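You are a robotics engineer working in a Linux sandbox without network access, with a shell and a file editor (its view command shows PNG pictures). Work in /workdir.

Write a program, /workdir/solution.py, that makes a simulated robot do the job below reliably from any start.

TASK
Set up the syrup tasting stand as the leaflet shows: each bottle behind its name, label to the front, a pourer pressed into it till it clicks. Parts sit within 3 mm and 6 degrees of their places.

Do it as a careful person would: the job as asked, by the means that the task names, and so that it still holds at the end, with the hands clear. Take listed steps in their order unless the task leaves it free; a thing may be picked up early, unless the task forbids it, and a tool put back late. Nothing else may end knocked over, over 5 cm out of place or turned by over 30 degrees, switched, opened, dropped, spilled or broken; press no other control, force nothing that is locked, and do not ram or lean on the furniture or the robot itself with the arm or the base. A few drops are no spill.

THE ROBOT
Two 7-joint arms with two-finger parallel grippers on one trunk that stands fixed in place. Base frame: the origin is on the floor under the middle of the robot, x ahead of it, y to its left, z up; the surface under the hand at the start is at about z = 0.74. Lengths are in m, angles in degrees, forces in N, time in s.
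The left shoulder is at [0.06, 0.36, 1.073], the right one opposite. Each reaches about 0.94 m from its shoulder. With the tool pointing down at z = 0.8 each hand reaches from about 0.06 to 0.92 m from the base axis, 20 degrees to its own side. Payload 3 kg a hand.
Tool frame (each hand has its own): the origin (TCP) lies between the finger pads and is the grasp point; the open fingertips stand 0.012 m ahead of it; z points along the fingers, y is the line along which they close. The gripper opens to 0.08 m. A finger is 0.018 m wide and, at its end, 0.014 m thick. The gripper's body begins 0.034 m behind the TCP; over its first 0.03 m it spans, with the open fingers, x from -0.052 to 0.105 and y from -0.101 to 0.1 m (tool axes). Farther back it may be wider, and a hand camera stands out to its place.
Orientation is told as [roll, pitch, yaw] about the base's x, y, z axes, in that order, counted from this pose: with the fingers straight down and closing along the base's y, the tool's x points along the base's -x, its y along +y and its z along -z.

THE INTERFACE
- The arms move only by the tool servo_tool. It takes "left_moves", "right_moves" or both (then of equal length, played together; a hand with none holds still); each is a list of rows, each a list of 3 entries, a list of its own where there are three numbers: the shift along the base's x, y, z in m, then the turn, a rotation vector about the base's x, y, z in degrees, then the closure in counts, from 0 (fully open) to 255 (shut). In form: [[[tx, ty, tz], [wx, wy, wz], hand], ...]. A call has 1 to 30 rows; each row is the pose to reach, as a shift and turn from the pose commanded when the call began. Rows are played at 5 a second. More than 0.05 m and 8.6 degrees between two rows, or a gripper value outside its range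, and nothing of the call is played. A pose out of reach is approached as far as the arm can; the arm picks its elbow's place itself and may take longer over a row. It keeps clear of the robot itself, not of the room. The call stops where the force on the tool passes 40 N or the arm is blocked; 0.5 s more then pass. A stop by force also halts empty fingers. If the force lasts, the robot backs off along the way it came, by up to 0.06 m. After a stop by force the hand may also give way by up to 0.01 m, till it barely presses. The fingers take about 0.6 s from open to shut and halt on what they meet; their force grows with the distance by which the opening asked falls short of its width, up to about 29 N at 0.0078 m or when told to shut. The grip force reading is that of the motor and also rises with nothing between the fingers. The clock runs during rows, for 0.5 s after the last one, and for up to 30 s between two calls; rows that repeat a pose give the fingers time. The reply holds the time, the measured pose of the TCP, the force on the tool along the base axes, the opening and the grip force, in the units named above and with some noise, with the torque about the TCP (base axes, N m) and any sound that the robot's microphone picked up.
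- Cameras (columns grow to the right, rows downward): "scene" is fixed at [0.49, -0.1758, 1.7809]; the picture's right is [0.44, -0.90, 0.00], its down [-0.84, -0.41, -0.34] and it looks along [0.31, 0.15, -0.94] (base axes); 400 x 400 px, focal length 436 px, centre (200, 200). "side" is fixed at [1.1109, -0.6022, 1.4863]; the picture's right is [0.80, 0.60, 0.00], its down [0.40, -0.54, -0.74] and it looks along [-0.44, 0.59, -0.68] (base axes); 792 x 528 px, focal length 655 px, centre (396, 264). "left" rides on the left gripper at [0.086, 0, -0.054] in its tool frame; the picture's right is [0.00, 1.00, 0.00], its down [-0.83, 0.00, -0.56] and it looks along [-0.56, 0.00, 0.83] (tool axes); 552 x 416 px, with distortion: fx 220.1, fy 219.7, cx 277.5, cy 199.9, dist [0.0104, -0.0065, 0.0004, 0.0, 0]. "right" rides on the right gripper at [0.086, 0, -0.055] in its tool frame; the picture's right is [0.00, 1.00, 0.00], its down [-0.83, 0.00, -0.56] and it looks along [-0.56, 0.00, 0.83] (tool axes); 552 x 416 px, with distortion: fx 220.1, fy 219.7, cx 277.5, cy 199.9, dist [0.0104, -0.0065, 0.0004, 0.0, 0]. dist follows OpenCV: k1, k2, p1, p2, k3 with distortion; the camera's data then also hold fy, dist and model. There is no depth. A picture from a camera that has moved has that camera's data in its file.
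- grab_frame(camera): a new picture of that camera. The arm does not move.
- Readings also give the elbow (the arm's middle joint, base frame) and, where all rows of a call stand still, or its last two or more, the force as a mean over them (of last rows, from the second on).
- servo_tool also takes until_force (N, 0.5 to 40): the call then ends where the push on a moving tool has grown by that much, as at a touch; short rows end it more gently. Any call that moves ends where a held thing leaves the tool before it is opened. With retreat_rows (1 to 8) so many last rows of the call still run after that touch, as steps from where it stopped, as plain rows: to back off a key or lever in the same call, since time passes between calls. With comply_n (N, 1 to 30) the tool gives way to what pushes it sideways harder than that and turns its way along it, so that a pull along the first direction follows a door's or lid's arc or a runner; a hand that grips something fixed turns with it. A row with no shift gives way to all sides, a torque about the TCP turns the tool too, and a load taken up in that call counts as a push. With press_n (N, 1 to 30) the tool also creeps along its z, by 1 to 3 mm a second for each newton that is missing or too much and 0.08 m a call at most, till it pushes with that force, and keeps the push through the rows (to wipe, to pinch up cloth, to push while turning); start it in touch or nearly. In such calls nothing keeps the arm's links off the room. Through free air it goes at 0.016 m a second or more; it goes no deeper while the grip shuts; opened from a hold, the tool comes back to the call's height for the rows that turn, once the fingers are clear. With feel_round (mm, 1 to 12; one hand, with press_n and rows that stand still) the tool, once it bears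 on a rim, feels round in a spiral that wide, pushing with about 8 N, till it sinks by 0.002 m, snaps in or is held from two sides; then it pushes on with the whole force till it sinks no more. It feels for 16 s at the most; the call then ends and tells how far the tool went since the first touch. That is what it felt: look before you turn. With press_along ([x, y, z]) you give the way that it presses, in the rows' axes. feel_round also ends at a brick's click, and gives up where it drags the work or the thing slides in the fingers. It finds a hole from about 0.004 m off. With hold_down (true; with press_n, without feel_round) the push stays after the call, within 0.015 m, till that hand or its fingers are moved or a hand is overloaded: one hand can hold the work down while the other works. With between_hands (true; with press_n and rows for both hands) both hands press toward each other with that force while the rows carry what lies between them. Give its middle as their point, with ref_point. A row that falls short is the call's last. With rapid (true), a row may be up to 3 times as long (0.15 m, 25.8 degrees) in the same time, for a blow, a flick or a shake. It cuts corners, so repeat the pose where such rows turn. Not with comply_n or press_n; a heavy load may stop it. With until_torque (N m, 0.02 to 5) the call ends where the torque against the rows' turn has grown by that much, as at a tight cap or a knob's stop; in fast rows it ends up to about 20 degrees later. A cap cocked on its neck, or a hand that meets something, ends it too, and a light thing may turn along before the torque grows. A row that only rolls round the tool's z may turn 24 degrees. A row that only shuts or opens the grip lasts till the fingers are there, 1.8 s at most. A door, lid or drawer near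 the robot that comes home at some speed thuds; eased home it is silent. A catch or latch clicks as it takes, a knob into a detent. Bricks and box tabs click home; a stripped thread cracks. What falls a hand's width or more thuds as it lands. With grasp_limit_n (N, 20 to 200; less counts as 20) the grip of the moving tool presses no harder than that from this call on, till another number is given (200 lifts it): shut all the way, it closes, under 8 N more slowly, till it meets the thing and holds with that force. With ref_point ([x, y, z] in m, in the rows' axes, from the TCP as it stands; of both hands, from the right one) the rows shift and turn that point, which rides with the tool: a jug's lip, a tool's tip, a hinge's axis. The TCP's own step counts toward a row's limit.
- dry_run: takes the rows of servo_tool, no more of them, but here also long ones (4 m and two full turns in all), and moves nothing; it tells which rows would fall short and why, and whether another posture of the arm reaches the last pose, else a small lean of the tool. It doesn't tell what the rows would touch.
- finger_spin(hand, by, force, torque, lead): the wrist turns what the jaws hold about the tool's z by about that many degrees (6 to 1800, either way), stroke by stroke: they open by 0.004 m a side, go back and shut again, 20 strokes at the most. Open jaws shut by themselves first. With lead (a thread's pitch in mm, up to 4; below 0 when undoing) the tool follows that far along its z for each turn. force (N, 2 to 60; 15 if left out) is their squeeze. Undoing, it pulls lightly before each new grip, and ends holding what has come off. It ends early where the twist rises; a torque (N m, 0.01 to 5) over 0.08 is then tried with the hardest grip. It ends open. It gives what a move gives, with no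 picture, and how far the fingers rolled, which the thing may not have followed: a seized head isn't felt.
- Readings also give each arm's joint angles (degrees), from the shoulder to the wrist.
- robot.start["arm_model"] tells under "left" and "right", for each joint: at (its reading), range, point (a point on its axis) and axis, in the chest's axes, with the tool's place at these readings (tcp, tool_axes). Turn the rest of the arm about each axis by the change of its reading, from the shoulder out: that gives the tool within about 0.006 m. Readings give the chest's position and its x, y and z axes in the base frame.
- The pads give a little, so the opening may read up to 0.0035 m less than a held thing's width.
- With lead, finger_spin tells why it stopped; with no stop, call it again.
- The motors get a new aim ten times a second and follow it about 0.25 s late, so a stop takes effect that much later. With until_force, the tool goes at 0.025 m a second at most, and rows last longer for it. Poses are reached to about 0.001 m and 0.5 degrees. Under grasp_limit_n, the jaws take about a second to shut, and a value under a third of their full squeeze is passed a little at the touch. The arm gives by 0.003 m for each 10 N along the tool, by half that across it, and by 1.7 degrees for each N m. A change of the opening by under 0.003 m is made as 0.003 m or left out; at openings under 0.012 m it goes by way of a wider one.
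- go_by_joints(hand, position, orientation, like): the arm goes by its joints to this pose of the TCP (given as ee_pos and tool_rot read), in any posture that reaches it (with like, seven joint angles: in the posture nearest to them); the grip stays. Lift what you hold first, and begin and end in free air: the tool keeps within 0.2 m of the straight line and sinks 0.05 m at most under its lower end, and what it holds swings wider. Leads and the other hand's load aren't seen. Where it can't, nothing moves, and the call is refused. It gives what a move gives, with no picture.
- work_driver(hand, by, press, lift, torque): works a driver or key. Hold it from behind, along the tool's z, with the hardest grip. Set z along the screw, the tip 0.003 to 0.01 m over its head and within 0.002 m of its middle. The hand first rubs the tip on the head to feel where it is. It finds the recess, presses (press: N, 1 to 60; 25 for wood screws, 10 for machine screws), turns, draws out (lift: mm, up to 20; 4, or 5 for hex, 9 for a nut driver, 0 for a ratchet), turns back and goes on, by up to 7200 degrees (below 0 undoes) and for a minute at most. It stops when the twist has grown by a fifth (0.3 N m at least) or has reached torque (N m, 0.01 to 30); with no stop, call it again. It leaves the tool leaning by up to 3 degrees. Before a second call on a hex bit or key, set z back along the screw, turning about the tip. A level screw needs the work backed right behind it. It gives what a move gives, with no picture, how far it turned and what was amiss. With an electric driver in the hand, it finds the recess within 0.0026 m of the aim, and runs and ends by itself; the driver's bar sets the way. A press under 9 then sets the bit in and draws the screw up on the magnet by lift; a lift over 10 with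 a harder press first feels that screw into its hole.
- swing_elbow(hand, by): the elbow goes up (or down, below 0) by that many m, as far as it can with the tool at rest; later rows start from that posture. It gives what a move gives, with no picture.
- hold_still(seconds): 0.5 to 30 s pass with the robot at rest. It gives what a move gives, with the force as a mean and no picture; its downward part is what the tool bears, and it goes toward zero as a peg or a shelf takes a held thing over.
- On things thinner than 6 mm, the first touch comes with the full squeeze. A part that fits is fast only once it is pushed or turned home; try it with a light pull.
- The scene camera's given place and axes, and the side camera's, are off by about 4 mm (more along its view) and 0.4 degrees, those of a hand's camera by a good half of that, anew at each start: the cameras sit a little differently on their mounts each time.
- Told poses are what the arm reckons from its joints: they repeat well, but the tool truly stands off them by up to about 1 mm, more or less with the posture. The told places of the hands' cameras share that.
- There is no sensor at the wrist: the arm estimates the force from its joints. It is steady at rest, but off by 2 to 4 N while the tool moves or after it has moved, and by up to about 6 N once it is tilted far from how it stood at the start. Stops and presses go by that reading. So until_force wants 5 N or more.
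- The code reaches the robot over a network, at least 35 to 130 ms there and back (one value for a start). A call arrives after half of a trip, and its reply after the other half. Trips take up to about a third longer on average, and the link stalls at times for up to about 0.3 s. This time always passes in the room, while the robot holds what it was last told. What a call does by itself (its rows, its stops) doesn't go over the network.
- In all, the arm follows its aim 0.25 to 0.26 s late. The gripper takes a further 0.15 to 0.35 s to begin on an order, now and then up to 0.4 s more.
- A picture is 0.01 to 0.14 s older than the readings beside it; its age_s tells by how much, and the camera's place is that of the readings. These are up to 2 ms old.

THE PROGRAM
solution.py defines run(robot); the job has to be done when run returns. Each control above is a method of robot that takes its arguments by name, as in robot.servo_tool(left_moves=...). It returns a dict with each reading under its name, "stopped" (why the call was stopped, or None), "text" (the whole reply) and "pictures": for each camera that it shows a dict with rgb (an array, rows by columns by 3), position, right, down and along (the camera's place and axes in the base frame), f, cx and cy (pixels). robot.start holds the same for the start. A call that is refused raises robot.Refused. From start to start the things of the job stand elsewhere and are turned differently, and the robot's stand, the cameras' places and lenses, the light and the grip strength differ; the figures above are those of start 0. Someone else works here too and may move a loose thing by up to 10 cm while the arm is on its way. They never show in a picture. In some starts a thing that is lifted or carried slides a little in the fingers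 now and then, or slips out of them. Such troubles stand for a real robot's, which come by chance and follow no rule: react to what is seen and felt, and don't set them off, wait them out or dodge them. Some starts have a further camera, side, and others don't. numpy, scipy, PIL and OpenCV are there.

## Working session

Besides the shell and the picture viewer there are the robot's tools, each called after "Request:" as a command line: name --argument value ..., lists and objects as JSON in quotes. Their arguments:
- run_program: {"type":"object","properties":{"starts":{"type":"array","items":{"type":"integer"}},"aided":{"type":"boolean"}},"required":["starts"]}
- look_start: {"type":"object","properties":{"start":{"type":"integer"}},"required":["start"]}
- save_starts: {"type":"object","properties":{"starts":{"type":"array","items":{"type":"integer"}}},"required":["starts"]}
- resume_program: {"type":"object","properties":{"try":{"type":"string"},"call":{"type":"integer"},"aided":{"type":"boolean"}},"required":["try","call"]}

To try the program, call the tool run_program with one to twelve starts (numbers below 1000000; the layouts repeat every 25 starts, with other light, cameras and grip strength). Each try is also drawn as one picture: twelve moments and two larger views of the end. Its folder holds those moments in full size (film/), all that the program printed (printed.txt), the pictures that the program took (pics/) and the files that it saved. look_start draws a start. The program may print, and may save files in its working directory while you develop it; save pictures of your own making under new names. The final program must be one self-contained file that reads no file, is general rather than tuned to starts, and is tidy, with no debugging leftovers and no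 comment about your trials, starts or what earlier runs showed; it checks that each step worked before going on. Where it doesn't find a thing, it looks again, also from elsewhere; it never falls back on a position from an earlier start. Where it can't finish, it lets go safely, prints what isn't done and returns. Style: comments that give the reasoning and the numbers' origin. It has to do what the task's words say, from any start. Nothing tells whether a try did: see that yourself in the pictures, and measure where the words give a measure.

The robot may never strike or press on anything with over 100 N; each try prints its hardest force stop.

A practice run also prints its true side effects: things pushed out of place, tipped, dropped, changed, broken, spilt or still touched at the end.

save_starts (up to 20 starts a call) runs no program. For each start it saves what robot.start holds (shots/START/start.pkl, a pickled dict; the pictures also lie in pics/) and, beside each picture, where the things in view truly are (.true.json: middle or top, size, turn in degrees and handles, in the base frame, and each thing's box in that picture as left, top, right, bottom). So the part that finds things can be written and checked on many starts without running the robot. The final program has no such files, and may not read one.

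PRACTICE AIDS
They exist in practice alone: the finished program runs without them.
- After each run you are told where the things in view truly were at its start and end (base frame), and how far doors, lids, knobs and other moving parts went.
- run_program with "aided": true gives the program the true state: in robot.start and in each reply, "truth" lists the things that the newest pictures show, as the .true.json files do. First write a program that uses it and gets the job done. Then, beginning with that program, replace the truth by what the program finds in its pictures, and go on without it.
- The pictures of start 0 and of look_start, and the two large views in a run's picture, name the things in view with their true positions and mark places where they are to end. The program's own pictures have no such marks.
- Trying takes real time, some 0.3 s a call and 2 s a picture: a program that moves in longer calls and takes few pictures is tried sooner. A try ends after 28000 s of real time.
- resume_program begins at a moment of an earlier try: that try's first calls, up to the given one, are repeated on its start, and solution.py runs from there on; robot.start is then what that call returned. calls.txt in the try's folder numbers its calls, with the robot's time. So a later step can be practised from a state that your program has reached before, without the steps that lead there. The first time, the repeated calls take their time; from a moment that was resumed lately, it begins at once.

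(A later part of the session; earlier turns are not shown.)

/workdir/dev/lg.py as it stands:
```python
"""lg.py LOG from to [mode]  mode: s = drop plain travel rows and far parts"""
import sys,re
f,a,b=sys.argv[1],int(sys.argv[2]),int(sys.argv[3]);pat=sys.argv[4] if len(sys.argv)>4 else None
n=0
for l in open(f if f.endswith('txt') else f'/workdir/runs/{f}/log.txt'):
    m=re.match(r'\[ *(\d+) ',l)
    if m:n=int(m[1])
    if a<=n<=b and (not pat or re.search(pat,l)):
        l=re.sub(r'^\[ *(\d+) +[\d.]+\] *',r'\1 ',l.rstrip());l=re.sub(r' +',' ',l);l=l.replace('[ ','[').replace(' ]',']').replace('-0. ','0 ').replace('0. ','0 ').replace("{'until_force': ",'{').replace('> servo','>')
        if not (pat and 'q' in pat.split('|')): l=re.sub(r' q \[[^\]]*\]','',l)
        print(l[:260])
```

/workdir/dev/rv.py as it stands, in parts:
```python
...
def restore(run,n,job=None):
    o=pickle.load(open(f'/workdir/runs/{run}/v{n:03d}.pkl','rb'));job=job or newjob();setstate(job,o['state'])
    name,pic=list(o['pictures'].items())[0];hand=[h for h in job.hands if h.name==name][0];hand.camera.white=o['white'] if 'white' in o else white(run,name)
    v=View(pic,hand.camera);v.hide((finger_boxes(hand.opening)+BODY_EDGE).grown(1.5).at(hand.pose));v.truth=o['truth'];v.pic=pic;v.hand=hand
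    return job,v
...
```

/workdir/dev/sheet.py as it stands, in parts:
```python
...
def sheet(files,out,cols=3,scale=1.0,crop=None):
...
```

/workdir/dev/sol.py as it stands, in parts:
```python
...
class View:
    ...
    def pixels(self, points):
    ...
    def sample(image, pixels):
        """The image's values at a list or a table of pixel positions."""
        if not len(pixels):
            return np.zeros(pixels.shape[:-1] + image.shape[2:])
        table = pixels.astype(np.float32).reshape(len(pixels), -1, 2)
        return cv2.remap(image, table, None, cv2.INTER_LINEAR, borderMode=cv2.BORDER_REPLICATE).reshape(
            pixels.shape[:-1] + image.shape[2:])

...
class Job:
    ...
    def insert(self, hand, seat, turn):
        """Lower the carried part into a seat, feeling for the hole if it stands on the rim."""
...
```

Request:
run_program --starts '[62,63,64,65,66,67,68,69,70,71,72,73]' --aided true

```text
start 62: the program ran to its end; ended at 1170 s after 493 calls; force stops 0; side effects: none; picture: runs/020_start62/film.png
truly, at the start (base frame, m): tasting stand base middle [0.702, -0.035, 0.753], turned -87.0 degrees; lemon taster bottle middle [0.676, 0.17, 0.789], turned -77.0 degrees; rose taster bottle middle [0.688, 0.415, 0.789], turned -78.0 degrees; mint taster bottle middle [0.765, 0.302, 0.789], turned -60.0 degrees; grape taster bottle middle [0.58, 0.199, 0.789], turned -10.0 degrees; caramel taster bottle middle [0.783, 0.189, 0.789], turned -127.0 degrees; sign post middle [0.77, -0.277, 0.833], turned -72.0 degrees; sign post middle [0.792, -0.343, 0.833], turned -72.0 degrees; drip grid middle [0.87, -0.085, 0.748], turned 65.0 degrees; tasting sign middle [0.869, 0.281, 0.775], turned -98.0 degrees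; syrup pourer middle [0.612, -0.253, 0.779], turned -104.0 degrees; syrup pourer middle [0.601, -0.297, 0.779], turned -104.0 degrees; syrup pourer middle [0.59, -0.34, 0.779], turned -104.0 degrees; syrup pourer middle [0.655, -0.288, 0.779], turned -104.0 degrees; syrup pourer middle [0.644, -0.331, 0.779], turned -104.0 degrees; pourer block middle [0.626, -0.303, 0.75], turned -104.0 degrees
truly, at the end (base frame, m): tasting stand base middle [0.689, -0.046, 0.753], turned -92.0 degrees; lemon taster bottle middle [0.7, 0.066, 0.802], turned -92.0 degrees; rose taster bottle middle [0.697, 0.01, 0.802], turned -92.0 degrees; mint taster bottle middle [0.695, -0.046, 0.802], turned -92.0 degrees; grape taster bottle middle [0.692, -0.102, 0.802], turned -93.0 degrees; caramel taster bottle middle [0.691, -0.158, 0.802], turned -92.0 degrees; sign post middle [0.829, 0.015, 0.749], turned -37.0 degrees; sign post middle [0.792, -0.343, 0.833], turned -72.0 degrees; drip grid middle [0.646, -0.044, 0.768], turned 88.0 degrees; tasting sign middle [0.869, 0.281, 0.775], turned -98.0 degrees; syrup pourer middle [0.699, 0.066, 0.867], turned -92.0 degrees; syrup pourer middle [0.696, 0.01, 0.867], turned -92.0 degrees; syrup pourer middle [0.695, -0.046, 0.867], turned -92.0 degrees; syrup pourer middle [0.692, -0.102, 0.867], turned -92.0 degrees; syrup pourer middle [0.69, -0.158, 0.867], turned -92.0 degrees; pourer block middle [0.626, -0.303, 0.75], turned -104.0 degrees
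Setback: the drip grid slipped out of the fingers.
Setback: the mint bottle slipped out of the fingers.
Setback: the mint bottle does not go into its place.
Setback: the post slipped out of the fingers.
Setback: nothing can be done with the post.
Setback: nothing can be done with the post.
Setback: nothing can be done with the post.
Setback: nothing can be done with the post.
Setback: nothing can be done with the post.
Not done: the left post in its socket, the right post in its socket, the sign in the posts.

start 63: the program ran to its end; ended at 1933 s after 826 calls; force stops 1, the hardest at 40 N; side effects: none; picture: runs/020_start63/film.png
truly, at the start (base frame, m): tasting stand base middle [0.888, -0.073, 0.753], turned -20.0 degrees; lemon taster bottle middle [0.602, 0.139, 0.789], turned -102.0 degrees; rose taster bottle middle [0.737, 0.437, 0.789], turned -121.0 degrees; mint taster bottle middle [0.667, 0.223, 0.789], turned -73.0 degrees; grape taster bottle middle [0.692, 0.358, 0.789], turned -97.0 degrees; caramel taster bottle middle [0.775, 0.249, 0.789], turned -98.0 degrees; sign post middle [0.856, -0.27, 0.833], turned -129.0 degrees; sign post middle [0.812, -0.324, 0.833], turned -129.0 degrees; drip grid middle [0.636, -0.086, 0.748], turned -72.0 degrees; tasting sign middle [0.857, 0.273, 0.775], turned -81.0 degrees; syrup pourer middle [0.599, -0.27, 0.779], turned -103.0 degrees; syrup pourer middle [0.588, -0.314, 0.779], turned -103.0 degrees; syrup pourer middle [0.578, -0.357, 0.779], turned -103.0 degrees; syrup pourer middle [0.642, -0.304, 0.779], turned -103.0 degrees; syrup pourer middle [0.632, -0.348, 0.779], turned -103.0 degrees; pourer block middle [0.613, -0.32, 0.75], turned -103.0 degrees
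truly, at the end (base frame, m): tasting stand base middle [0.658, -0.022, 0.753], turned -90.0 degrees; lemon taster bottle middle [0.666, 0.089, 0.802], turned -90.0 degrees; rose taster bottle middle [0.665, 0.034, 0.802], turned -90.0 degrees; mint taster bottle middle [0.665, -0.022, 0.802], turned -90.0 degrees; grape taster bottle middle [0.664, -0.079, 0.802], turned -90.0 degrees; caramel taster bottle middle [0.664, -0.134, 0.802], turned -90.0 degrees; sign post middle [0.709, 0.118, 0.834], turned -90.0 degrees; sign post middle [0.708, -0.162, 0.834], turned -91.0 degrees; drip grid middle [0.615, -0.021, 0.768], turned -91.0 degrees; tasting sign middle [0.79, 0.215, 0.742], turned -85.0 degrees; syrup pourer middle [0.665, 0.089, 0.867], turned -91.0 degrees; syrup pourer middle [0.665, 0.034, 0.867], turned -90.0 degrees; syrup pourer middle [0.665, -0.022, 0.867], turned -108.0 degrees; syrup pourer middle [0.664, -0.079, 0.867], turned -90.0 degrees; syrup pourer middle [0.663, -0.134, 0.867], turned -90.0 degrees; pourer block middle [0.613, -0.32, 0.75], turned -103.0 degrees
Setback: the drip grid slipped out of the fingers.
Setback: the base did not slide all the way.
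Setback: the mint bottle slipped out of the fingers.
Setback: the pourer slipped out of the fingers.
Setback: the post slipped out of the fingers.
Setback: it does not show which way round the post is.
Setback: it does not show which way round the post is.
Setback: there is no place to look from.
Setback: the left hand has no free way.
Setback: there is no place to look from.
Setback: there is no place to look from.
Setback: the sign slipped out of the fingers.
Setback: nothing can be done with the sign.
Setback: nothing can be done with the sign.
Setback: nothing can be done with the sign.
Setback: nothing can be done with the sign.
Setback: nothing can be done with the sign.
Not done: the sign in the posts.

start 64: the program ran to its end; ended at 930 s after 444 calls; force stops 0; side effects: none; picture: runs/020_start64/film.png
truly, at the start (base frame, m): tasting stand base middle [0.714, 0.088, 0.753], turned -85.0 degrees; lemon taster bottle middle [0.665, 0.339, 0.789], turned -109.0 degrees; rose taster bottle middle [0.766, 0.516, 0.789], turned 134.0 degrees; mint taster bottle middle [0.734, 0.447, 0.789], turned -93.0 degrees; grape taster bottle middle [0.585, 0.455, 0.789], turned -44.0 degrees; caramel taster bottle middle [0.754, 0.313, 0.789], turned -72.0 degrees; sign post middle [0.86, -0.118, 0.833], turned -54.0 degrees; sign post middle [0.901, -0.175, 0.833], turned -54.0 degrees; drip grid middle [0.602, 0.045, 0.748], turned -90.0 degrees; tasting sign middle [0.861, 0.323, 0.775], turned -94.0 degrees; syrup pourer middle [0.593, -0.138, 0.779], turned -77.0 degrees; syrup pourer middle [0.603, -0.182, 0.779], turned -77.0 degrees; syrup pourer middle [0.613, -0.226, 0.779], turned -77.0 degrees; syrup pourer middle [0.647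, -0.149, 0.779], turned -77.0 degrees; syrup pourer middle [0.657, -0.193, 0.779], turned -77.0 degrees; pourer block middle [0.628, -0.176, 0.75], turned -77.0 degrees
truly, at the end (base frame, m): tasting stand base middle [0.703, 0.027, 0.753], turned -74.0 degrees; lemon taster bottle middle [0.678, 0.136, 0.802], turned -74.0 degrees; rose taster bottle middle [0.693, 0.083, 0.802], turned -73.0 degrees; mint taster bottle middle [0.709, 0.029, 0.802], turned -73.0 degrees; grape taster bottle middle [0.725, -0.025, 0.802], turned -74.0 degrees; caramel taster bottle middle [0.741, -0.078, 0.802], turned -73.0 degrees; sign post middle [0.791, -0.093, 0.834], turned -74.0 degrees; sign post middle [0.882, -0.025, 0.749], turned 44.0 degrees; drip grid middle [0.663, 0.015, 0.768], turned -74.0 degrees; tasting sign middle [0.861, 0.323, 0.775], turned -94.0 degrees; syrup pourer middle [0.677, 0.136, 0.867], turned -73.0 degrees; syrup pourer middle [0.693, 0.083, 0.867], turned -74.0 degrees; syrup pourer middle [0.709, 0.029, 0.867], turned -73.0 degrees; syrup pourer middle [0.725, -0.025, 0.867], turned -73.0 degrees; syrup pourer middle [0.74, -0.079, 0.867], turned -73.0 degrees
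Setback: the mint bottle slid through the fingers.
Setback: the rose bottle slipped out of the fingers.
Setback: the post slipped out of the fingers.
Setback: nothing can be done with the post.
Setback: nothing can be done with the post.
Setback: nothing can be done with the post.
Setback: nothing can be done with the post.
Setback: nothing can be done with the post.
Not done: the left post in its socket, the sign in the posts.

start 65: the program ran to its end; ended at 1383 s after 573 calls; force stops 0; side effects: none; picture: runs/020_start65/film.png
truly, at the start (base frame, m): tasting stand base middle [0.754, -0.003, 0.753], turned -92.0 degrees; lemon taster bottle middle [0.648, 0.21, 0.789], turned -5.0 degrees; rose taster bottle middle [0.784, 0.425, 0.789], turned -73.0 degrees; mint taster bottle middle [0.757, 0.303, 0.789], turned -172.0 degrees; grape taster bottle middle [0.664, 0.318, 0.789], turned 47.0 degrees; caramel taster bottle middle [0.72, 0.225, 0.789], turned -115.0 degrees; sign post middle [0.899, -0.168, 0.833], turned -109.0 degrees; sign post middle [0.876, -0.234, 0.833], turned -109.0 degrees; drip grid middle [0.593, -0.042, 0.748], turned -84.0 degrees; tasting sign middle [0.856, 0.256, 0.775], turned -90.0 degrees; syrup pourer middle [0.623, -0.231, 0.779], turned -104.0 degrees; syrup pourer middle [0.612, -0.275, 0.779], turned -104.0 degrees; syrup pourer middle [0.601, -0.319, 0.779], turned -104.0 degrees; syrup pourer middle [0.666, -0.266, 0.779], turned -104.0 degrees; syrup pourer middle [0.655, -0.31, 0.779], turned -104.0 degrees; pourer block middle [0.637, -0.281, 0.75], turned -104.0 degrees
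truly, at the end (base frame, m): tasting stand base middle [0.683, -0.002, 0.753], turned -92.0 degrees; lemon taster bottle middle [0.692, 0.109, 0.802], turned -92.0 degrees; rose taster bottle middle [0.691, 0.054, 0.802], turned -92.0 degrees; mint taster bottle middle [0.689, -0.002, 0.802], turned -92.0 degrees; grape taster bottle middle [0.687, -0.058, 0.802], turned -92.0 degrees; caramel taster bottle middle [0.685, -0.114, 0.802], turned -92.0 degrees; sign post middle [0.737, 0.137, 0.834], turned -92.0 degrees; sign post middle [0.728, -0.144, 0.834], turned -92.0 degrees; drip grid middle [0.639, -0.001, 0.768], turned -92.0 degrees; tasting sign middle [0.893, 0.251, 0.756], turned -83.0 degrees; syrup pourer middle [0.692, 0.109, 0.867], turned -92.0 degrees; syrup pourer middle [0.685, -0.114, 0.867], turned -98.0 degrees; syrup pourer middle [0.69, 0.054, 0.867], turned -92.0 degrees; syrup pourer middle [0.689, -0.002, 0.867], turned -91.0 degrees; syrup pourer middle [0.687, -0.058, 0.867], turned -92.0 degrees; pourer block middle [0.637, -0.281, 0.75], turned -104.0 degrees
Setback: the grape bottle slipped out of the fingers.
Setback: the pourer slipped out of the fingers.
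Setback: the fingers did not get hold of the pourer.
Setback: the fingers did not get hold of the pourer.
Setback: the post slipped out of the fingers.
Setback: the post slipped out of the fingers.
Setback: the sign slipped out of the fingers.
Setback: nothing can be done with the sign.
Setback: nothing can be done with the sign.
Setback: nothing can be done with the sign.
Setback: nothing can be done with the sign.
Setback: nothing can be done with the sign.
Not done: the sign in the posts.

start 66: the program ran to its end; ended at 963 s after 417 calls; force stops 0; side effects: ts caramel on the floor; picture: runs/020_start66/film.png
truly, at the start (base frame, m): tasting stand base middle [0.838, -0.192, 0.753], turned 2.0 degrees; lemon taster bottle middle [0.601, 0.115, 0.789], turned -115.0 degrees; rose taster bottle middle [0.809, 0.305, 0.789], turned -97.0 degrees; mint taster bottle middle [0.711, 0.24, 0.789], turned 7.0 degrees; grape taster bottle middle [0.598, 0.21, 0.789], turned -154.0 degrees; caramel taster bottle middle [0.691, 0.047, 0.789], turned -97.0 degrees; sign post middle [0.787, -0.368, 0.833], turned -89.0 degrees; sign post middle [0.788, -0.438, 0.833], turned -89.0 degrees; drip grid middle [0.613, -0.084, 0.748], turned -96.0 degrees; tasting sign middle [0.793, 0.094, 0.775], turned -88.0 degrees; syrup pourer middle [0.617, -0.313, 0.779], turned -110.0 degrees; syrup pourer middle [0.602, -0.355, 0.779], turned -110.0 degrees; syrup pourer middle [0.587, -0.397, 0.779], turned -110.0 degrees; syrup pourer middle [0.656, -0.351, 0.779], turned -110.0 degrees; syrup pourer middle [0.641, -0.393, 0.779], turned -110.0 degrees; pourer block middle [0.626, -0.363, 0.75], turned -110.0 degrees
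truly, at the end (base frame, m): tasting stand base middle [0.682, -0.083, 0.753], turned -87.0 degrees; lemon taster bottle middle [0.683, 0.029, 0.802], turned -87.0 degrees; rose taster bottle middle [0.685, -0.027, 0.802], turned -87.0 degrees; mint taster bottle middle [0.688, -0.083, 0.802], turned -87.0 degrees; grape taster bottle middle [0.691, -0.139, 0.802], turned -87.0 degrees; caramel taster bottle middle [0.462, -0.542, 0.02], turned 39.0 degrees; sign post middle [0.787, -0.368, 0.833], turned -89.0 degrees; sign post middle [0.788, -0.438, 0.833], turned -89.0 degrees; drip grid middle [0.639, -0.085, 0.768], turned -87.0 degrees; tasting sign middle [0.793, 0.094, 0.775], turned -88.0 degrees; syrup pourer middle [0.617, -0.313, 0.779], turned -110.0 degrees; syrup pourer middle [0.602, -0.355, 0.779], turned -110.0 degrees; syrup pourer middle [0.587, -0.397, 0.779], turned -110.0 degrees; syrup pourer middle [0.656, -0.351, 0.779], turned -110.0 degrees; syrup pourer middle [0.641, -0.393, 0.779], turned -110.0 degrees; pourer block middle [0.626, -0.363, 0.75], turned -110.0 degrees
Setback: the drip grid slipped out of the fingers.
Setback: the caramel bottle slipped out of the fingers.
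Setback: the caramel bottle is nowhere to be seen.
Setback: the caramel bottle is nowhere to be seen.
Setback: the caramel bottle is nowhere to be seen.
Setback: the caramel bottle is nowhere to be seen.
Setback: the caramel bottle is nowhere to be seen.
Not done: the caramel bottle in its pocket, a pourer in the lemon bottle, a pourer in the rose bottle, a pourer in the mint bottle, a pourer in the grape bottle, a pourer in the caramel bottle, the left post in its socket, the right post in its socket, the sign in the posts.

start 67: the program ran to its end; ended at 935 s after 419 calls; force stops 0; side effects: none; picture: runs/020_start67/film.png
truly, at the start (base frame, m): tasting stand base middle [0.768, -0.001, 0.753], turned -95.0 degrees; lemon taster bottle middle [0.702, 0.223, 0.789], turned -87.0 degrees; rose taster bottle middle [0.681, 0.436, 0.789], turned -104.0 degrees; mint taster bottle middle [0.777, 0.331, 0.789], turned -61.0 degrees; grape taster bottle middle [0.702, 0.334, 0.789], turned -70.0 degrees; caramel taster bottle middle [0.796, 0.257, 0.789], turned -68.0 degrees; sign post middle [0.856, -0.253, 0.833], turned -116.0 degrees; sign post middle [0.825, -0.316, 0.833], turned -116.0 degrees; drip grid middle [0.635, -0.03, 0.748], turned -80.0 degrees; tasting sign middle [0.887, 0.298, 0.775], turned -87.0 degrees; syrup pourer middle [0.63, -0.231, 0.779], turned -95.0 degrees; syrup pourer middle [0.626, -0.276, 0.779], turned -95.0 degrees; syrup pourer middle [0.622, -0.321, 0.779], turned -95.0 degrees; syrup pourer middle [0.678, -0.258, 0.779], turned -95.0 degrees; syrup pourer middle [0.674, -0.303, 0.779], turned -95.0 degrees; pourer block middle [0.651, -0.278, 0.75], turned -95.0 degrees
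truly, at the end (base frame, m): tasting stand base middle [0.66, 0.012, 0.753], turned -88.0 degrees; lemon taster bottle middle [0.663, 0.124, 0.802], turned -88.0 degrees; rose taster bottle middle [0.664, 0.068, 0.802], turned -88.0 degrees; mint taster bottle middle [0.666, 0.012, 0.802], turned -88.0 degrees; grape taster bottle middle [0.668, -0.044, 0.802], turned -88.0 degrees; caramel taster bottle middle [0.669, -0.1, 0.802], turned -89.0 degrees; sign post middle [0.706, 0.154, 0.834], turned -88.0 degrees; sign post middle [0.714, -0.126, 0.834], turned -88.0 degrees; drip grid middle [0.617, 0.012, 0.768], turned -88.0 degrees; tasting sign middle [0.763, 0.08, 0.742], turned -90.0 degrees; syrup pourer middle [0.663, 0.124, 0.867], turned -88.0 degrees; syrup pourer middle [0.664, 0.068, 0.867], turned -88.0 degrees; syrup pourer middle [0.666, 0.012, 0.867], turned -88.0 degrees; syrup pourer middle [0.667, -0.044, 0.867], turned -89.0 degrees; syrup pourer middle [0.669, -0.1, 0.867], turned -89.0 degrees; pourer block middle [0.651, -0.278, 0.75], turned -95.0 degrees
Setback: the drip grid slipped out of the fingers.
Setback: the sign slipped out of the fingers.
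Setback: nothing can be done with the sign.
Setback: nothing can be done with the sign.
Setback: nothing can be done with the sign.
Setback: nothing can be done with the sign.
Setback: nothing can be done with the sign.
Not done: the sign in the posts.

start 68: the program ran to its end; ended at 1595 s after 714 calls; force stops 0; side effects: none; picture: runs/020_start68/film.png
truly, at the start (base frame, m): tasting stand base middle [0.787, -0.028, 0.753], turned -80.0 degrees; lemon taster bottle middle [0.625, 0.166, 0.789], turned -90.0 degrees; rose taster bottle middle [0.775, 0.4, 0.789], turned 35.0 degrees; mint taster bottle middle [0.756, 0.264, 0.789], turned -110.0 degrees; grape taster bottle middle [0.688, 0.201, 0.789], turned -90.0 degrees; caramel taster bottle middle [0.816, 0.183, 0.789], turned -115.0 degrees; sign post middle [0.862, -0.304, 0.833], turned -69.0 degrees; sign post middle [0.887, -0.37, 0.833], turned -69.0 degrees; drip grid middle [0.638, -0.074, 0.748], turned -83.0 degrees; tasting sign middle [0.906, 0.225, 0.775], turned -88.0 degrees; syrup pourer middle [0.67, -0.267, 0.779], turned -110.0 degrees; syrup pourer middle [0.655, -0.309, 0.779], turned -110.0 degrees; syrup pourer middle [0.639, -0.351, 0.779], turned -110.0 degrees; syrup pourer middle [0.709, -0.305, 0.779], turned -110.0 degrees; syrup pourer middle [0.694, -0.348, 0.779], turned -110.0 degrees; pourer block middle [0.679, -0.318, 0.75], turned -110.0 degrees
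truly, at the end (base frame, m): tasting stand base middle [0.69, -0.026, 0.753], turned -94.0 degrees; lemon taster bottle middle [0.704, 0.085, 0.802], turned -94.0 degrees; rose taster bottle middle [0.7, 0.03, 0.802], turned -94.0 degrees; mint taster bottle middle [0.696, -0.027, 0.802], turned -94.0 degrees; grape taster bottle middle [0.693, -0.082, 0.802], turned -94.0 degrees; caramel taster bottle middle [0.689, -0.138, 0.802], turned -94.0 degrees; sign post middle [0.731, -0.169, 0.834], turned -94.0 degrees; sign post middle [0.749, 0.111, 0.834], turned -94.0 degrees; drip grid middle [0.647, -0.024, 0.768], turned -94.0 degrees; tasting sign middle [0.74, -0.029, 0.922], turned 86.0 degrees; syrup pourer middle [0.703, 0.085, 0.867], turned -94.0 degrees; syrup pourer middle [0.699, 0.03, 0.867], turned -94.0 degrees; syrup pourer middle [0.696, -0.027, 0.867], turned -94.0 degrees; syrup pourer middle [0.692, -0.082, 0.867], turned -94.0 degrees; syrup pourer middle [0.689, -0.138, 0.867], turned -93.0 degrees; pourer block middle [0.679, -0.318, 0.75], turned -110.0 degrees
Setback: the mint bottle slipped out of the fingers.
Setback: the rose bottle slipped out of the fingers.
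Setback: the post slipped out of the fingers.
Setback: the right hand has no free way.
Setback: the right hand has no free way.
Setback: the right hand has no free way.
Setback: it does not show which way round the post is.
Setback: it does not show which way round the post is.
Setback: the sign slipped out of the fingers.
The stand is set up.

start 69: the program ran to its end; ended at 843 s after 401 calls; force stops 0; side effects: none; picture: runs/020_start69/film.png
truly, at the start (base frame, m): tasting stand base middle [0.71, 0.012, 0.753], turned -88.0 degrees; lemon taster bottle middle [0.645, 0.261, 0.789], turned -90.0 degrees; rose taster bottle middle [0.777, 0.447, 0.789], turned -164.0 degrees; mint taster bottle middle [0.707, 0.376, 0.789], turned -23.0 degrees; grape taster bottle middle [0.62, 0.336, 0.789], turned 57.0 degrees; caramel taster bottle middle [0.738, 0.27, 0.789], turned -86.0 degrees; sign post middle [0.839, -0.186, 0.833], turned -70.0 degrees; sign post middle [0.864, -0.251, 0.833], turned -70.0 degrees; drip grid middle [0.599, 0.067, 0.748], turned -86.0 degrees; tasting sign middle [0.845, 0.374, 0.775], turned -85.0 degrees; syrup pourer middle [0.592, -0.223, 0.779], turned -100.0 degrees; syrup pourer middle [0.584, -0.268, 0.779], turned -100.0 degrees; syrup pourer middle [0.576, -0.312, 0.779], turned -100.0 degrees; syrup pourer middle [0.637, -0.255, 0.779], turned -100.0 degrees; syrup pourer middle [0.629, -0.299, 0.779], turned -100.0 degrees; pourer block middle [0.609, -0.272, 0.75], turned -100.0 degrees
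truly, at the end (base frame, m): tasting stand base middle [0.65, 0.0, 0.753], turned -88.0 degrees; lemon taster bottle middle [0.653, 0.113, 0.802], turned -88.0 degrees; rose taster bottle middle [0.654, 0.057, 0.802], turned -88.0 degrees; mint taster bottle middle [0.656, 0.0, 0.802], turned -88.0 degrees; grape taster bottle middle [0.658, -0.055, 0.802], turned -88.0 degrees; caramel taster bottle middle [0.66, -0.112, 0.802], turned -88.0 degrees; sign post middle [0.696, 0.142, 0.834], turned -88.0 degrees; sign post middle [0.704, -0.138, 0.834], turned -88.0 degrees; drip grid middle [0.607, -0.001, 0.768], turned -88.0 degrees; tasting sign middle [0.7, 0.002, 0.922], turned -88.0 degrees; syrup pourer middle [0.652, 0.113, 0.867], turned -88.0 degrees; syrup pourer middle [0.654, 0.057, 0.867], turned -88.0 degrees; syrup pourer middle [0.657, -0.055, 0.867], turned -124.0 degrees; syrup pourer middle [0.655, 0.0, 0.867], turned -87.0 degrees; syrup pourer middle [0.66, -0.112, 0.867], turned -106.0 degrees; pourer block middle [0.609, -0.272, 0.75], turned -100.0 degrees
Setback: the pourer slipped out of the fingers.
Setback: the pourer slipped out of the fingers.
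The stand is set up.

start 70: the program ran to its end; ended at 266 s after 142 calls; force stops 0; side effects: none; picture: runs/020_start70/film.png
truly, at the start (base frame, m): tasting stand base middle [0.841, -0.022, 0.753], turned 158.0 degrees; lemon taster bottle middle [0.636, 0.25, 0.789], turned -93.0 degrees; rose taster bottle middle [0.724, 0.437, 0.789], turned -88.0 degrees; mint taster bottle middle [0.712, 0.376, 0.789], turned -78.0 degrees; grape taster bottle middle [0.588, 0.384, 0.789], turned -97.0 degrees; caramel taster bottle middle [0.781, 0.203, 0.789], turned -113.0 degrees; sign post middle [0.783, -0.221, 0.833], turned -111.0 degrees; sign post middle [0.758, -0.286, 0.833], turned -111.0 degrees; drip grid middle [0.603, -0.04, 0.748], turned -81.0 degrees; tasting sign middle [0.865, 0.305, 0.775], turned -97.0 degrees; syrup pourer middle [0.598, -0.251, 0.779], turned -67.0 degrees; syrup pourer middle [0.616, -0.293, 0.779], turned -67.0 degrees; syrup pourer middle [0.633, -0.334, 0.779], turned -67.0 degrees; syrup pourer middle [0.653, -0.253, 0.779], turned -67.0 degrees; syrup pourer middle [0.671, -0.294, 0.779], turned -67.0 degrees; pourer block middle [0.639, -0.283, 0.75], turned -67.0 degrees
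truly, at the end (base frame, m): tasting stand base middle [0.841, -0.022, 0.753], turned 158.0 degrees; lemon taster bottle middle [0.636, 0.25, 0.789], turned -93.0 degrees; rose taster bottle middle [0.724, 0.437, 0.789], turned -88.0 degrees; mint taster bottle middle [0.712, 0.376, 0.789], turned -78.0 degrees; grape taster bottle middle [0.588, 0.384, 0.789], turned -97.0 degrees; caramel taster bottle middle [0.781, 0.203, 0.789], turned -113.0 degrees; sign post middle [0.783, -0.221, 0.833], turned -111.0 degrees; sign post middle [0.758, -0.286, 0.833], turned -111.0 degrees; drip grid middle [0.603, -0.04, 0.748], turned -81.0 degrees; tasting sign middle [0.865, 0.305, 0.775], turned -97.0 degrees; syrup pourer middle [0.598, -0.251, 0.779], turned -67.0 degrees; syrup pourer middle [0.616, -0.293, 0.779], turned -67.0 degrees; syrup pourer middle [0.633, -0.334, 0.779], turned -67.0 degrees; syrup pourer middle [0.653, -0.253, 0.779], turned -67.0 degrees; syrup pourer middle [0.671, -0.294, 0.779], turned -67.0 degrees; pourer block middle [0.639, -0.283, 0.75], turned -67.0 degrees
Setback: the base is nowhere to be seen.
Setback: the base is nowhere to be seen.
Setback: the base is nowhere to be seen.
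Setback: the base is nowhere to be seen.
Setback: the base is nowhere to be seen.
Setback: the base is nowhere to be seen.
Not done: the drip grid in its trough, the lemon bottle in its pocket, the rose bottle in its pocket, the mint bottle in its pocket, the grape bottle in its pocket, the caramel bottle in its pocket, a pourer in the lemon bottle, a pourer in the rose bottle, a pourer in the mint bottle, a pourer in the grape bottle, a pourer in the caramel bottle, the left post in its socket, the right post in its socket, the sign in the posts.

start 71: the program ran to its end; ended at 1401 s after 628 calls; force stops 0; side effects: none; picture: runs/020_start71/film.png
truly, at the start (base frame, m): tasting stand base middle [0.85, -0.048, 0.753], turned -14.0 degrees; lemon taster bottle middle [0.667, 0.252, 0.789], turned -67.0 degrees; rose taster bottle middle [0.665, 0.45, 0.789], turned 110.0 degrees; mint taster bottle middle [0.718, 0.334, 0.789], turned -84.0 degrees; grape taster bottle middle [0.584, 0.292, 0.789], turned -52.0 degrees; caramel taster bottle middle [0.748, 0.227, 0.789], turned -87.0 degrees; sign post middle [0.753, -0.223, 0.833], turned -76.0 degrees; sign post middle [0.77, -0.29, 0.833], turned -76.0 degrees; drip grid middle [0.596, 0.085, 0.748], turned -90.0 degrees; tasting sign middle [0.843, 0.299, 0.775], turned -74.0 degrees; syrup pourer middle [0.606, -0.224, 0.779], turned -92.0 degrees; syrup pourer middle [0.604, -0.269, 0.779], turned -92.0 degrees; syrup pourer middle [0.603, -0.314, 0.779], turned -92.0 degrees; syrup pourer middle [0.655, -0.25, 0.779], turned -92.0 degrees; syrup pourer middle [0.653, -0.294, 0.779], turned -92.0 degrees; sign rest middle [0.843, 0.299, 0.75], turned -74.0 degrees
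truly, at the end (base frame, m): tasting stand base middle [0.685, 0.033, 0.753], turned -63.0 degrees; lemon taster bottle middle [0.641, 0.136, 0.802], turned -63.0 degrees; rose taster bottle middle [0.665, 0.086, 0.802], turned -63.0 degrees; mint taster bottle middle [0.69, 0.036, 0.802], turned -64.0 degrees; grape taster bottle middle [0.715, -0.014, 0.802], turned -63.0 degrees; caramel taster bottle middle [0.74, -0.064, 0.802], turned -64.0 degrees; sign post middle [0.667, 0.181, 0.834], turned -63.0 degrees; sign post middle [0.792, -0.07, 0.834], turned -63.0 degrees; drip grid middle [0.644, 0.02, 0.771], turned -63.0 degrees; tasting sign middle [0.731, 0.053, 0.922], turned -63.0 degrees; syrup pourer middle [0.64, 0.136, 0.867], turned -63.0 degrees; syrup pourer middle [0.665, 0.086, 0.867], turned -64.0 degrees; syrup pourer middle [0.69, 0.036, 0.867], turned -63.0 degrees; syrup pourer middle [0.715, -0.015, 0.867], turned -63.0 degrees; syrup pourer middle [0.74, -0.064, 0.867], turned -63.0 degrees; pourer block middle [0.63, -0.27, 0.75], turned -92.0 degrees
Setback: the drip grid slipped out of the fingers.
Setback: the fingers did not get hold of the drip grid.
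Setback: the base did not slide all the way.
Setback: the mint bottle slipped out of the fingers.
Setback: there is no way to put the caramel bottle in its pocket.
Setback: the left hand was stopped on its way.
The stand is set up.

start 72: the program ran to its end; ended at 1229 s after 567 calls; force stops 0; side effects: none; picture: runs/020_start72/film.png
truly, at the start (base frame, m): tasting stand base middle [0.833, -0.055, 0.753], turned -23.0 degrees; lemon taster bottle middle [0.665, 0.127, 0.789], turned -53.0 degrees; rose taster bottle middle [0.682, 0.437, 0.789], turned -86.0 degrees; mint taster bottle middle [0.746, 0.359, 0.789], turned -121.0 degrees; grape taster bottle middle [0.625, 0.26, 0.789], turned -91.0 degrees; caramel taster bottle middle [0.736, 0.157, 0.789], turned 100.0 degrees; sign post middle [0.809, -0.268, 0.833], turned -80.0 degrees; sign post middle [0.822, -0.337, 0.833], turned -80.0 degrees; drip grid middle [0.591, 0.077, 0.748], turned 94.0 degrees; tasting sign middle [0.847, 0.304, 0.775], turned -78.0 degrees; syrup pourer middle [0.636, -0.252, 0.779], turned -102.0 degrees; syrup pourer middle [0.626, -0.296, 0.779], turned -102.0 degrees; syrup pourer middle [0.617, -0.34, 0.779], turned -102.0 degrees; syrup pourer middle [0.68, -0.285, 0.779], turned -102.0 degrees; syrup pourer middle [0.671, -0.329, 0.779], turned -102.0 degrees; pourer block middle [0.651, -0.301, 0.75], turned -102.0 degrees
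truly, at the end (base frame, m): tasting stand base middle [0.661, -0.021, 0.753], turned -88.0 degrees; lemon taster bottle middle [0.663, 0.091, 0.802], turned -87.0 degrees; rose taster bottle middle [0.665, 0.036, 0.802], turned -88.0 degrees; mint taster bottle middle [0.667, -0.021, 0.802], turned -88.0 degrees; grape taster bottle middle [0.67, -0.076, 0.802], turned -88.0 degrees; caramel taster bottle middle [0.671, -0.132, 0.802], turned -88.0 degrees; sign post middle [0.705, 0.122, 0.834], turned -88.0 degrees; sign post middle [0.717, -0.159, 0.834], turned -87.0 degrees; drip grid middle [0.619, -0.022, 0.768], turned -88.0 degrees; tasting sign middle [0.711, -0.019, 0.922], turned 93.0 degrees; syrup pourer middle [0.669, -0.076, 0.867], turned -88.0 degrees; syrup pourer middle [0.662, 0.091, 0.867], turned -87.0 degrees; syrup pourer middle [0.665, 0.036, 0.867], turned -88.0 degrees; syrup pourer middle [0.667, -0.021, 0.867], turned -87.0 degrees; syrup pourer middle [0.671, -0.132, 0.867], turned -88.0 degrees; pourer block middle [0.651, -0.301, 0.75], turned -102.0 degrees
Setback: the pourer slipped out of the fingers.
Setback: the post slipped out of the fingers.
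Setback: the sign slipped out of the fingers.
The stand is set up.

start 73: the program ran to its end; ended at 2391 s after 989 calls; force stops 0; side effects: none; picture: runs/020_start73/film.png
truly, at the start (base frame, m): tasting stand base middle [0.757, 0.081, 0.753], turned -92.0 degrees; lemon taster bottle middle [0.634, 0.345, 0.789], turned -108.0 degrees; rose taster bottle middle [0.711, 0.527, 0.789], turned -75.0 degrees; mint taster bottle middle [0.79, 0.342, 0.789], turned -92.0 degrees; grape taster bottle middle [0.733, 0.431, 0.789], turned -82.0 degrees; caramel taster bottle middle [0.702, 0.339, 0.789], turned 152.0 degrees; sign post middle [0.75, -0.144, 0.833], turned -93.0 degrees; sign post middle [0.746, -0.214, 0.833], turned -93.0 degrees; drip grid middle [0.614, 0.161, 0.748], turned -99.0 degrees; tasting sign middle [0.907, 0.33, 0.775], turned -90.0 degrees; syrup pourer middle [0.583, -0.16, 0.779], turned -66.0 degrees; syrup pourer middle [0.602, -0.201, 0.779], turned -66.0 degrees; syrup pourer middle [0.621, -0.242, 0.779], turned -66.0 degrees; syrup pourer middle [0.638, -0.16, 0.779], turned -66.0 degrees; syrup pourer middle [0.657, -0.201, 0.779], turned -66.0 degrees; pourer block middle [0.625, -0.19, 0.75], turned -66.0 degrees
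truly, at the end (base frame, m): tasting stand base middle [0.685, 0.079, 0.753], turned -64.0 degrees; lemon taster bottle middle [0.641, 0.181, 0.802], turned -64.0 degrees; rose taster bottle middle [0.666, 0.132, 0.802], turned -64.0 degrees; mint taster bottle middle [0.69, 0.081, 0.802], turned -64.0 degrees; grape taster bottle middle [0.715, 0.031, 0.802], turned -64.0 degrees; caramel taster bottle middle [0.74, -0.019, 0.802], turned -64.0 degrees; sign post middle [0.792, -0.025, 0.834], turned -64.0 degrees; sign post middle [0.668, 0.227, 0.834], turned -64.0 degrees; drip grid middle [0.646, 0.06, 0.768], turned -64.0 degrees; tasting sign middle [0.731, 0.1, 0.922], turned -64.0 degrees; syrup pourer middle [0.64, 0.181, 0.867], turned -64.0 degrees; syrup pourer middle [0.739, -0.019, 0.867], turned -61.0 degrees; syrup pourer middle [0.665, 0.132, 0.867], turned -64.0 degrees; syrup pourer middle [0.689, 0.081, 0.867], turned -63.0 degrees; syrup pourer middle [0.715, 0.031, 0.867], turned -64.0 degrees
Setback: it does not show which way round the lemon bottle is.
Setback: the grape bottle slipped out of the fingers.
Setback: the fingers did not get hold of the caramel bottle.
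Setback: the pourer slipped out of the fingers.
Setback: the post slipped out of the fingers.
Setback: the post is nowhere to be seen.
Setback: it does not show which way round the post is.
Setback: the left hand has no free way.
Setback: the left hand has no free way.
The stand is set up.
```

```bash
cd /workdir; python3 dev/lg.py 020_start70 0 26 'fit|find' | cut -c1-150; python3 - <<'EOF'
import sys;sys.path.insert(0,'/workdir/dev')
from zoom import *
ims=[]
for n in (3,4,8,9):
    job,v=restore('020_start70',n);print(v.camera.white);ims.append(np.ascontiguousarray(np.clip(v.rgb[::-1,::-1,::-1]*200,0,255).astype(np.uint8)))
    pts=np.array([(841+dx,-22+dy,766) for dx,dy in ((-120,45),(-100,100),(100,-100),(60,40))],float);rgb=v.sample(v.rgb,v.pixels(pts))
    print(cv2.cvtColor(rgb[None].astype(np.float32),cv2.COLOR_RGB2HSV)[0].round(2).tolist())
sheet(ims,'/workdir/v/a.png',2,1)
EOF
```

```text
22 find base .
22 fit 10v #10: base d[-3.5 0.9 -0.][0 0 -0.8] n5689 s0.35 E[-1.1 -0.1 0.7] l0 0.2 t0
22 fit 10v #10: base d[0.5 -0.2 0.][0 0 -0.1] n5652 s0.25 E[-0.7 -0.5 0.7] l0 -179.8 t0
[187.53 189.83 189.51]
[[33.630001068115234, 0.4300000071525574, 0.5699999928474426], [32.189998626708984, 0.44999998807907104, 0.800000011920929], [31.549999237060547, 0.699999988079071, 0.1899999976158142], [31.540000915527344, 0.5199999809265137, 0.6499999761581421]]
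[187.53 189.83 189.51]
[[30.549999237060547, 0.46000000834465027, 0.5699999928474426], [32.72999954223633, 0.4699999988079071, 0.7599999904632568], [33.4900016784668, 0.7099999785423279, 0.23999999463558197], [31.8700008392334, 0.5299999713897705, 0.6399999856948853]]
[152.84 150.05 149.19]
[[31.389999389648438, 0.4300000071525574, 0.550000011920929], [32.15999984741211, 0.44999998807907104, 0.8399999737739563], [32.59000015258789, 0.5799999833106995, 0.3700000047683716], [31.559999465942383, 0.5299999713897705, 0.6399999856948853]]
[152.84 150.05 149.19]
[[31.190000534057617, 0.4699999988079071, 0.6299999952316284], [32.43000030517578, 0.4699999988079071, 0.8600000143051147], [32.25, 0.49000000953674316, 0.6800000071525574], [33.630001068115234, 0.550000011920929, 0.6299999952316284]]
```

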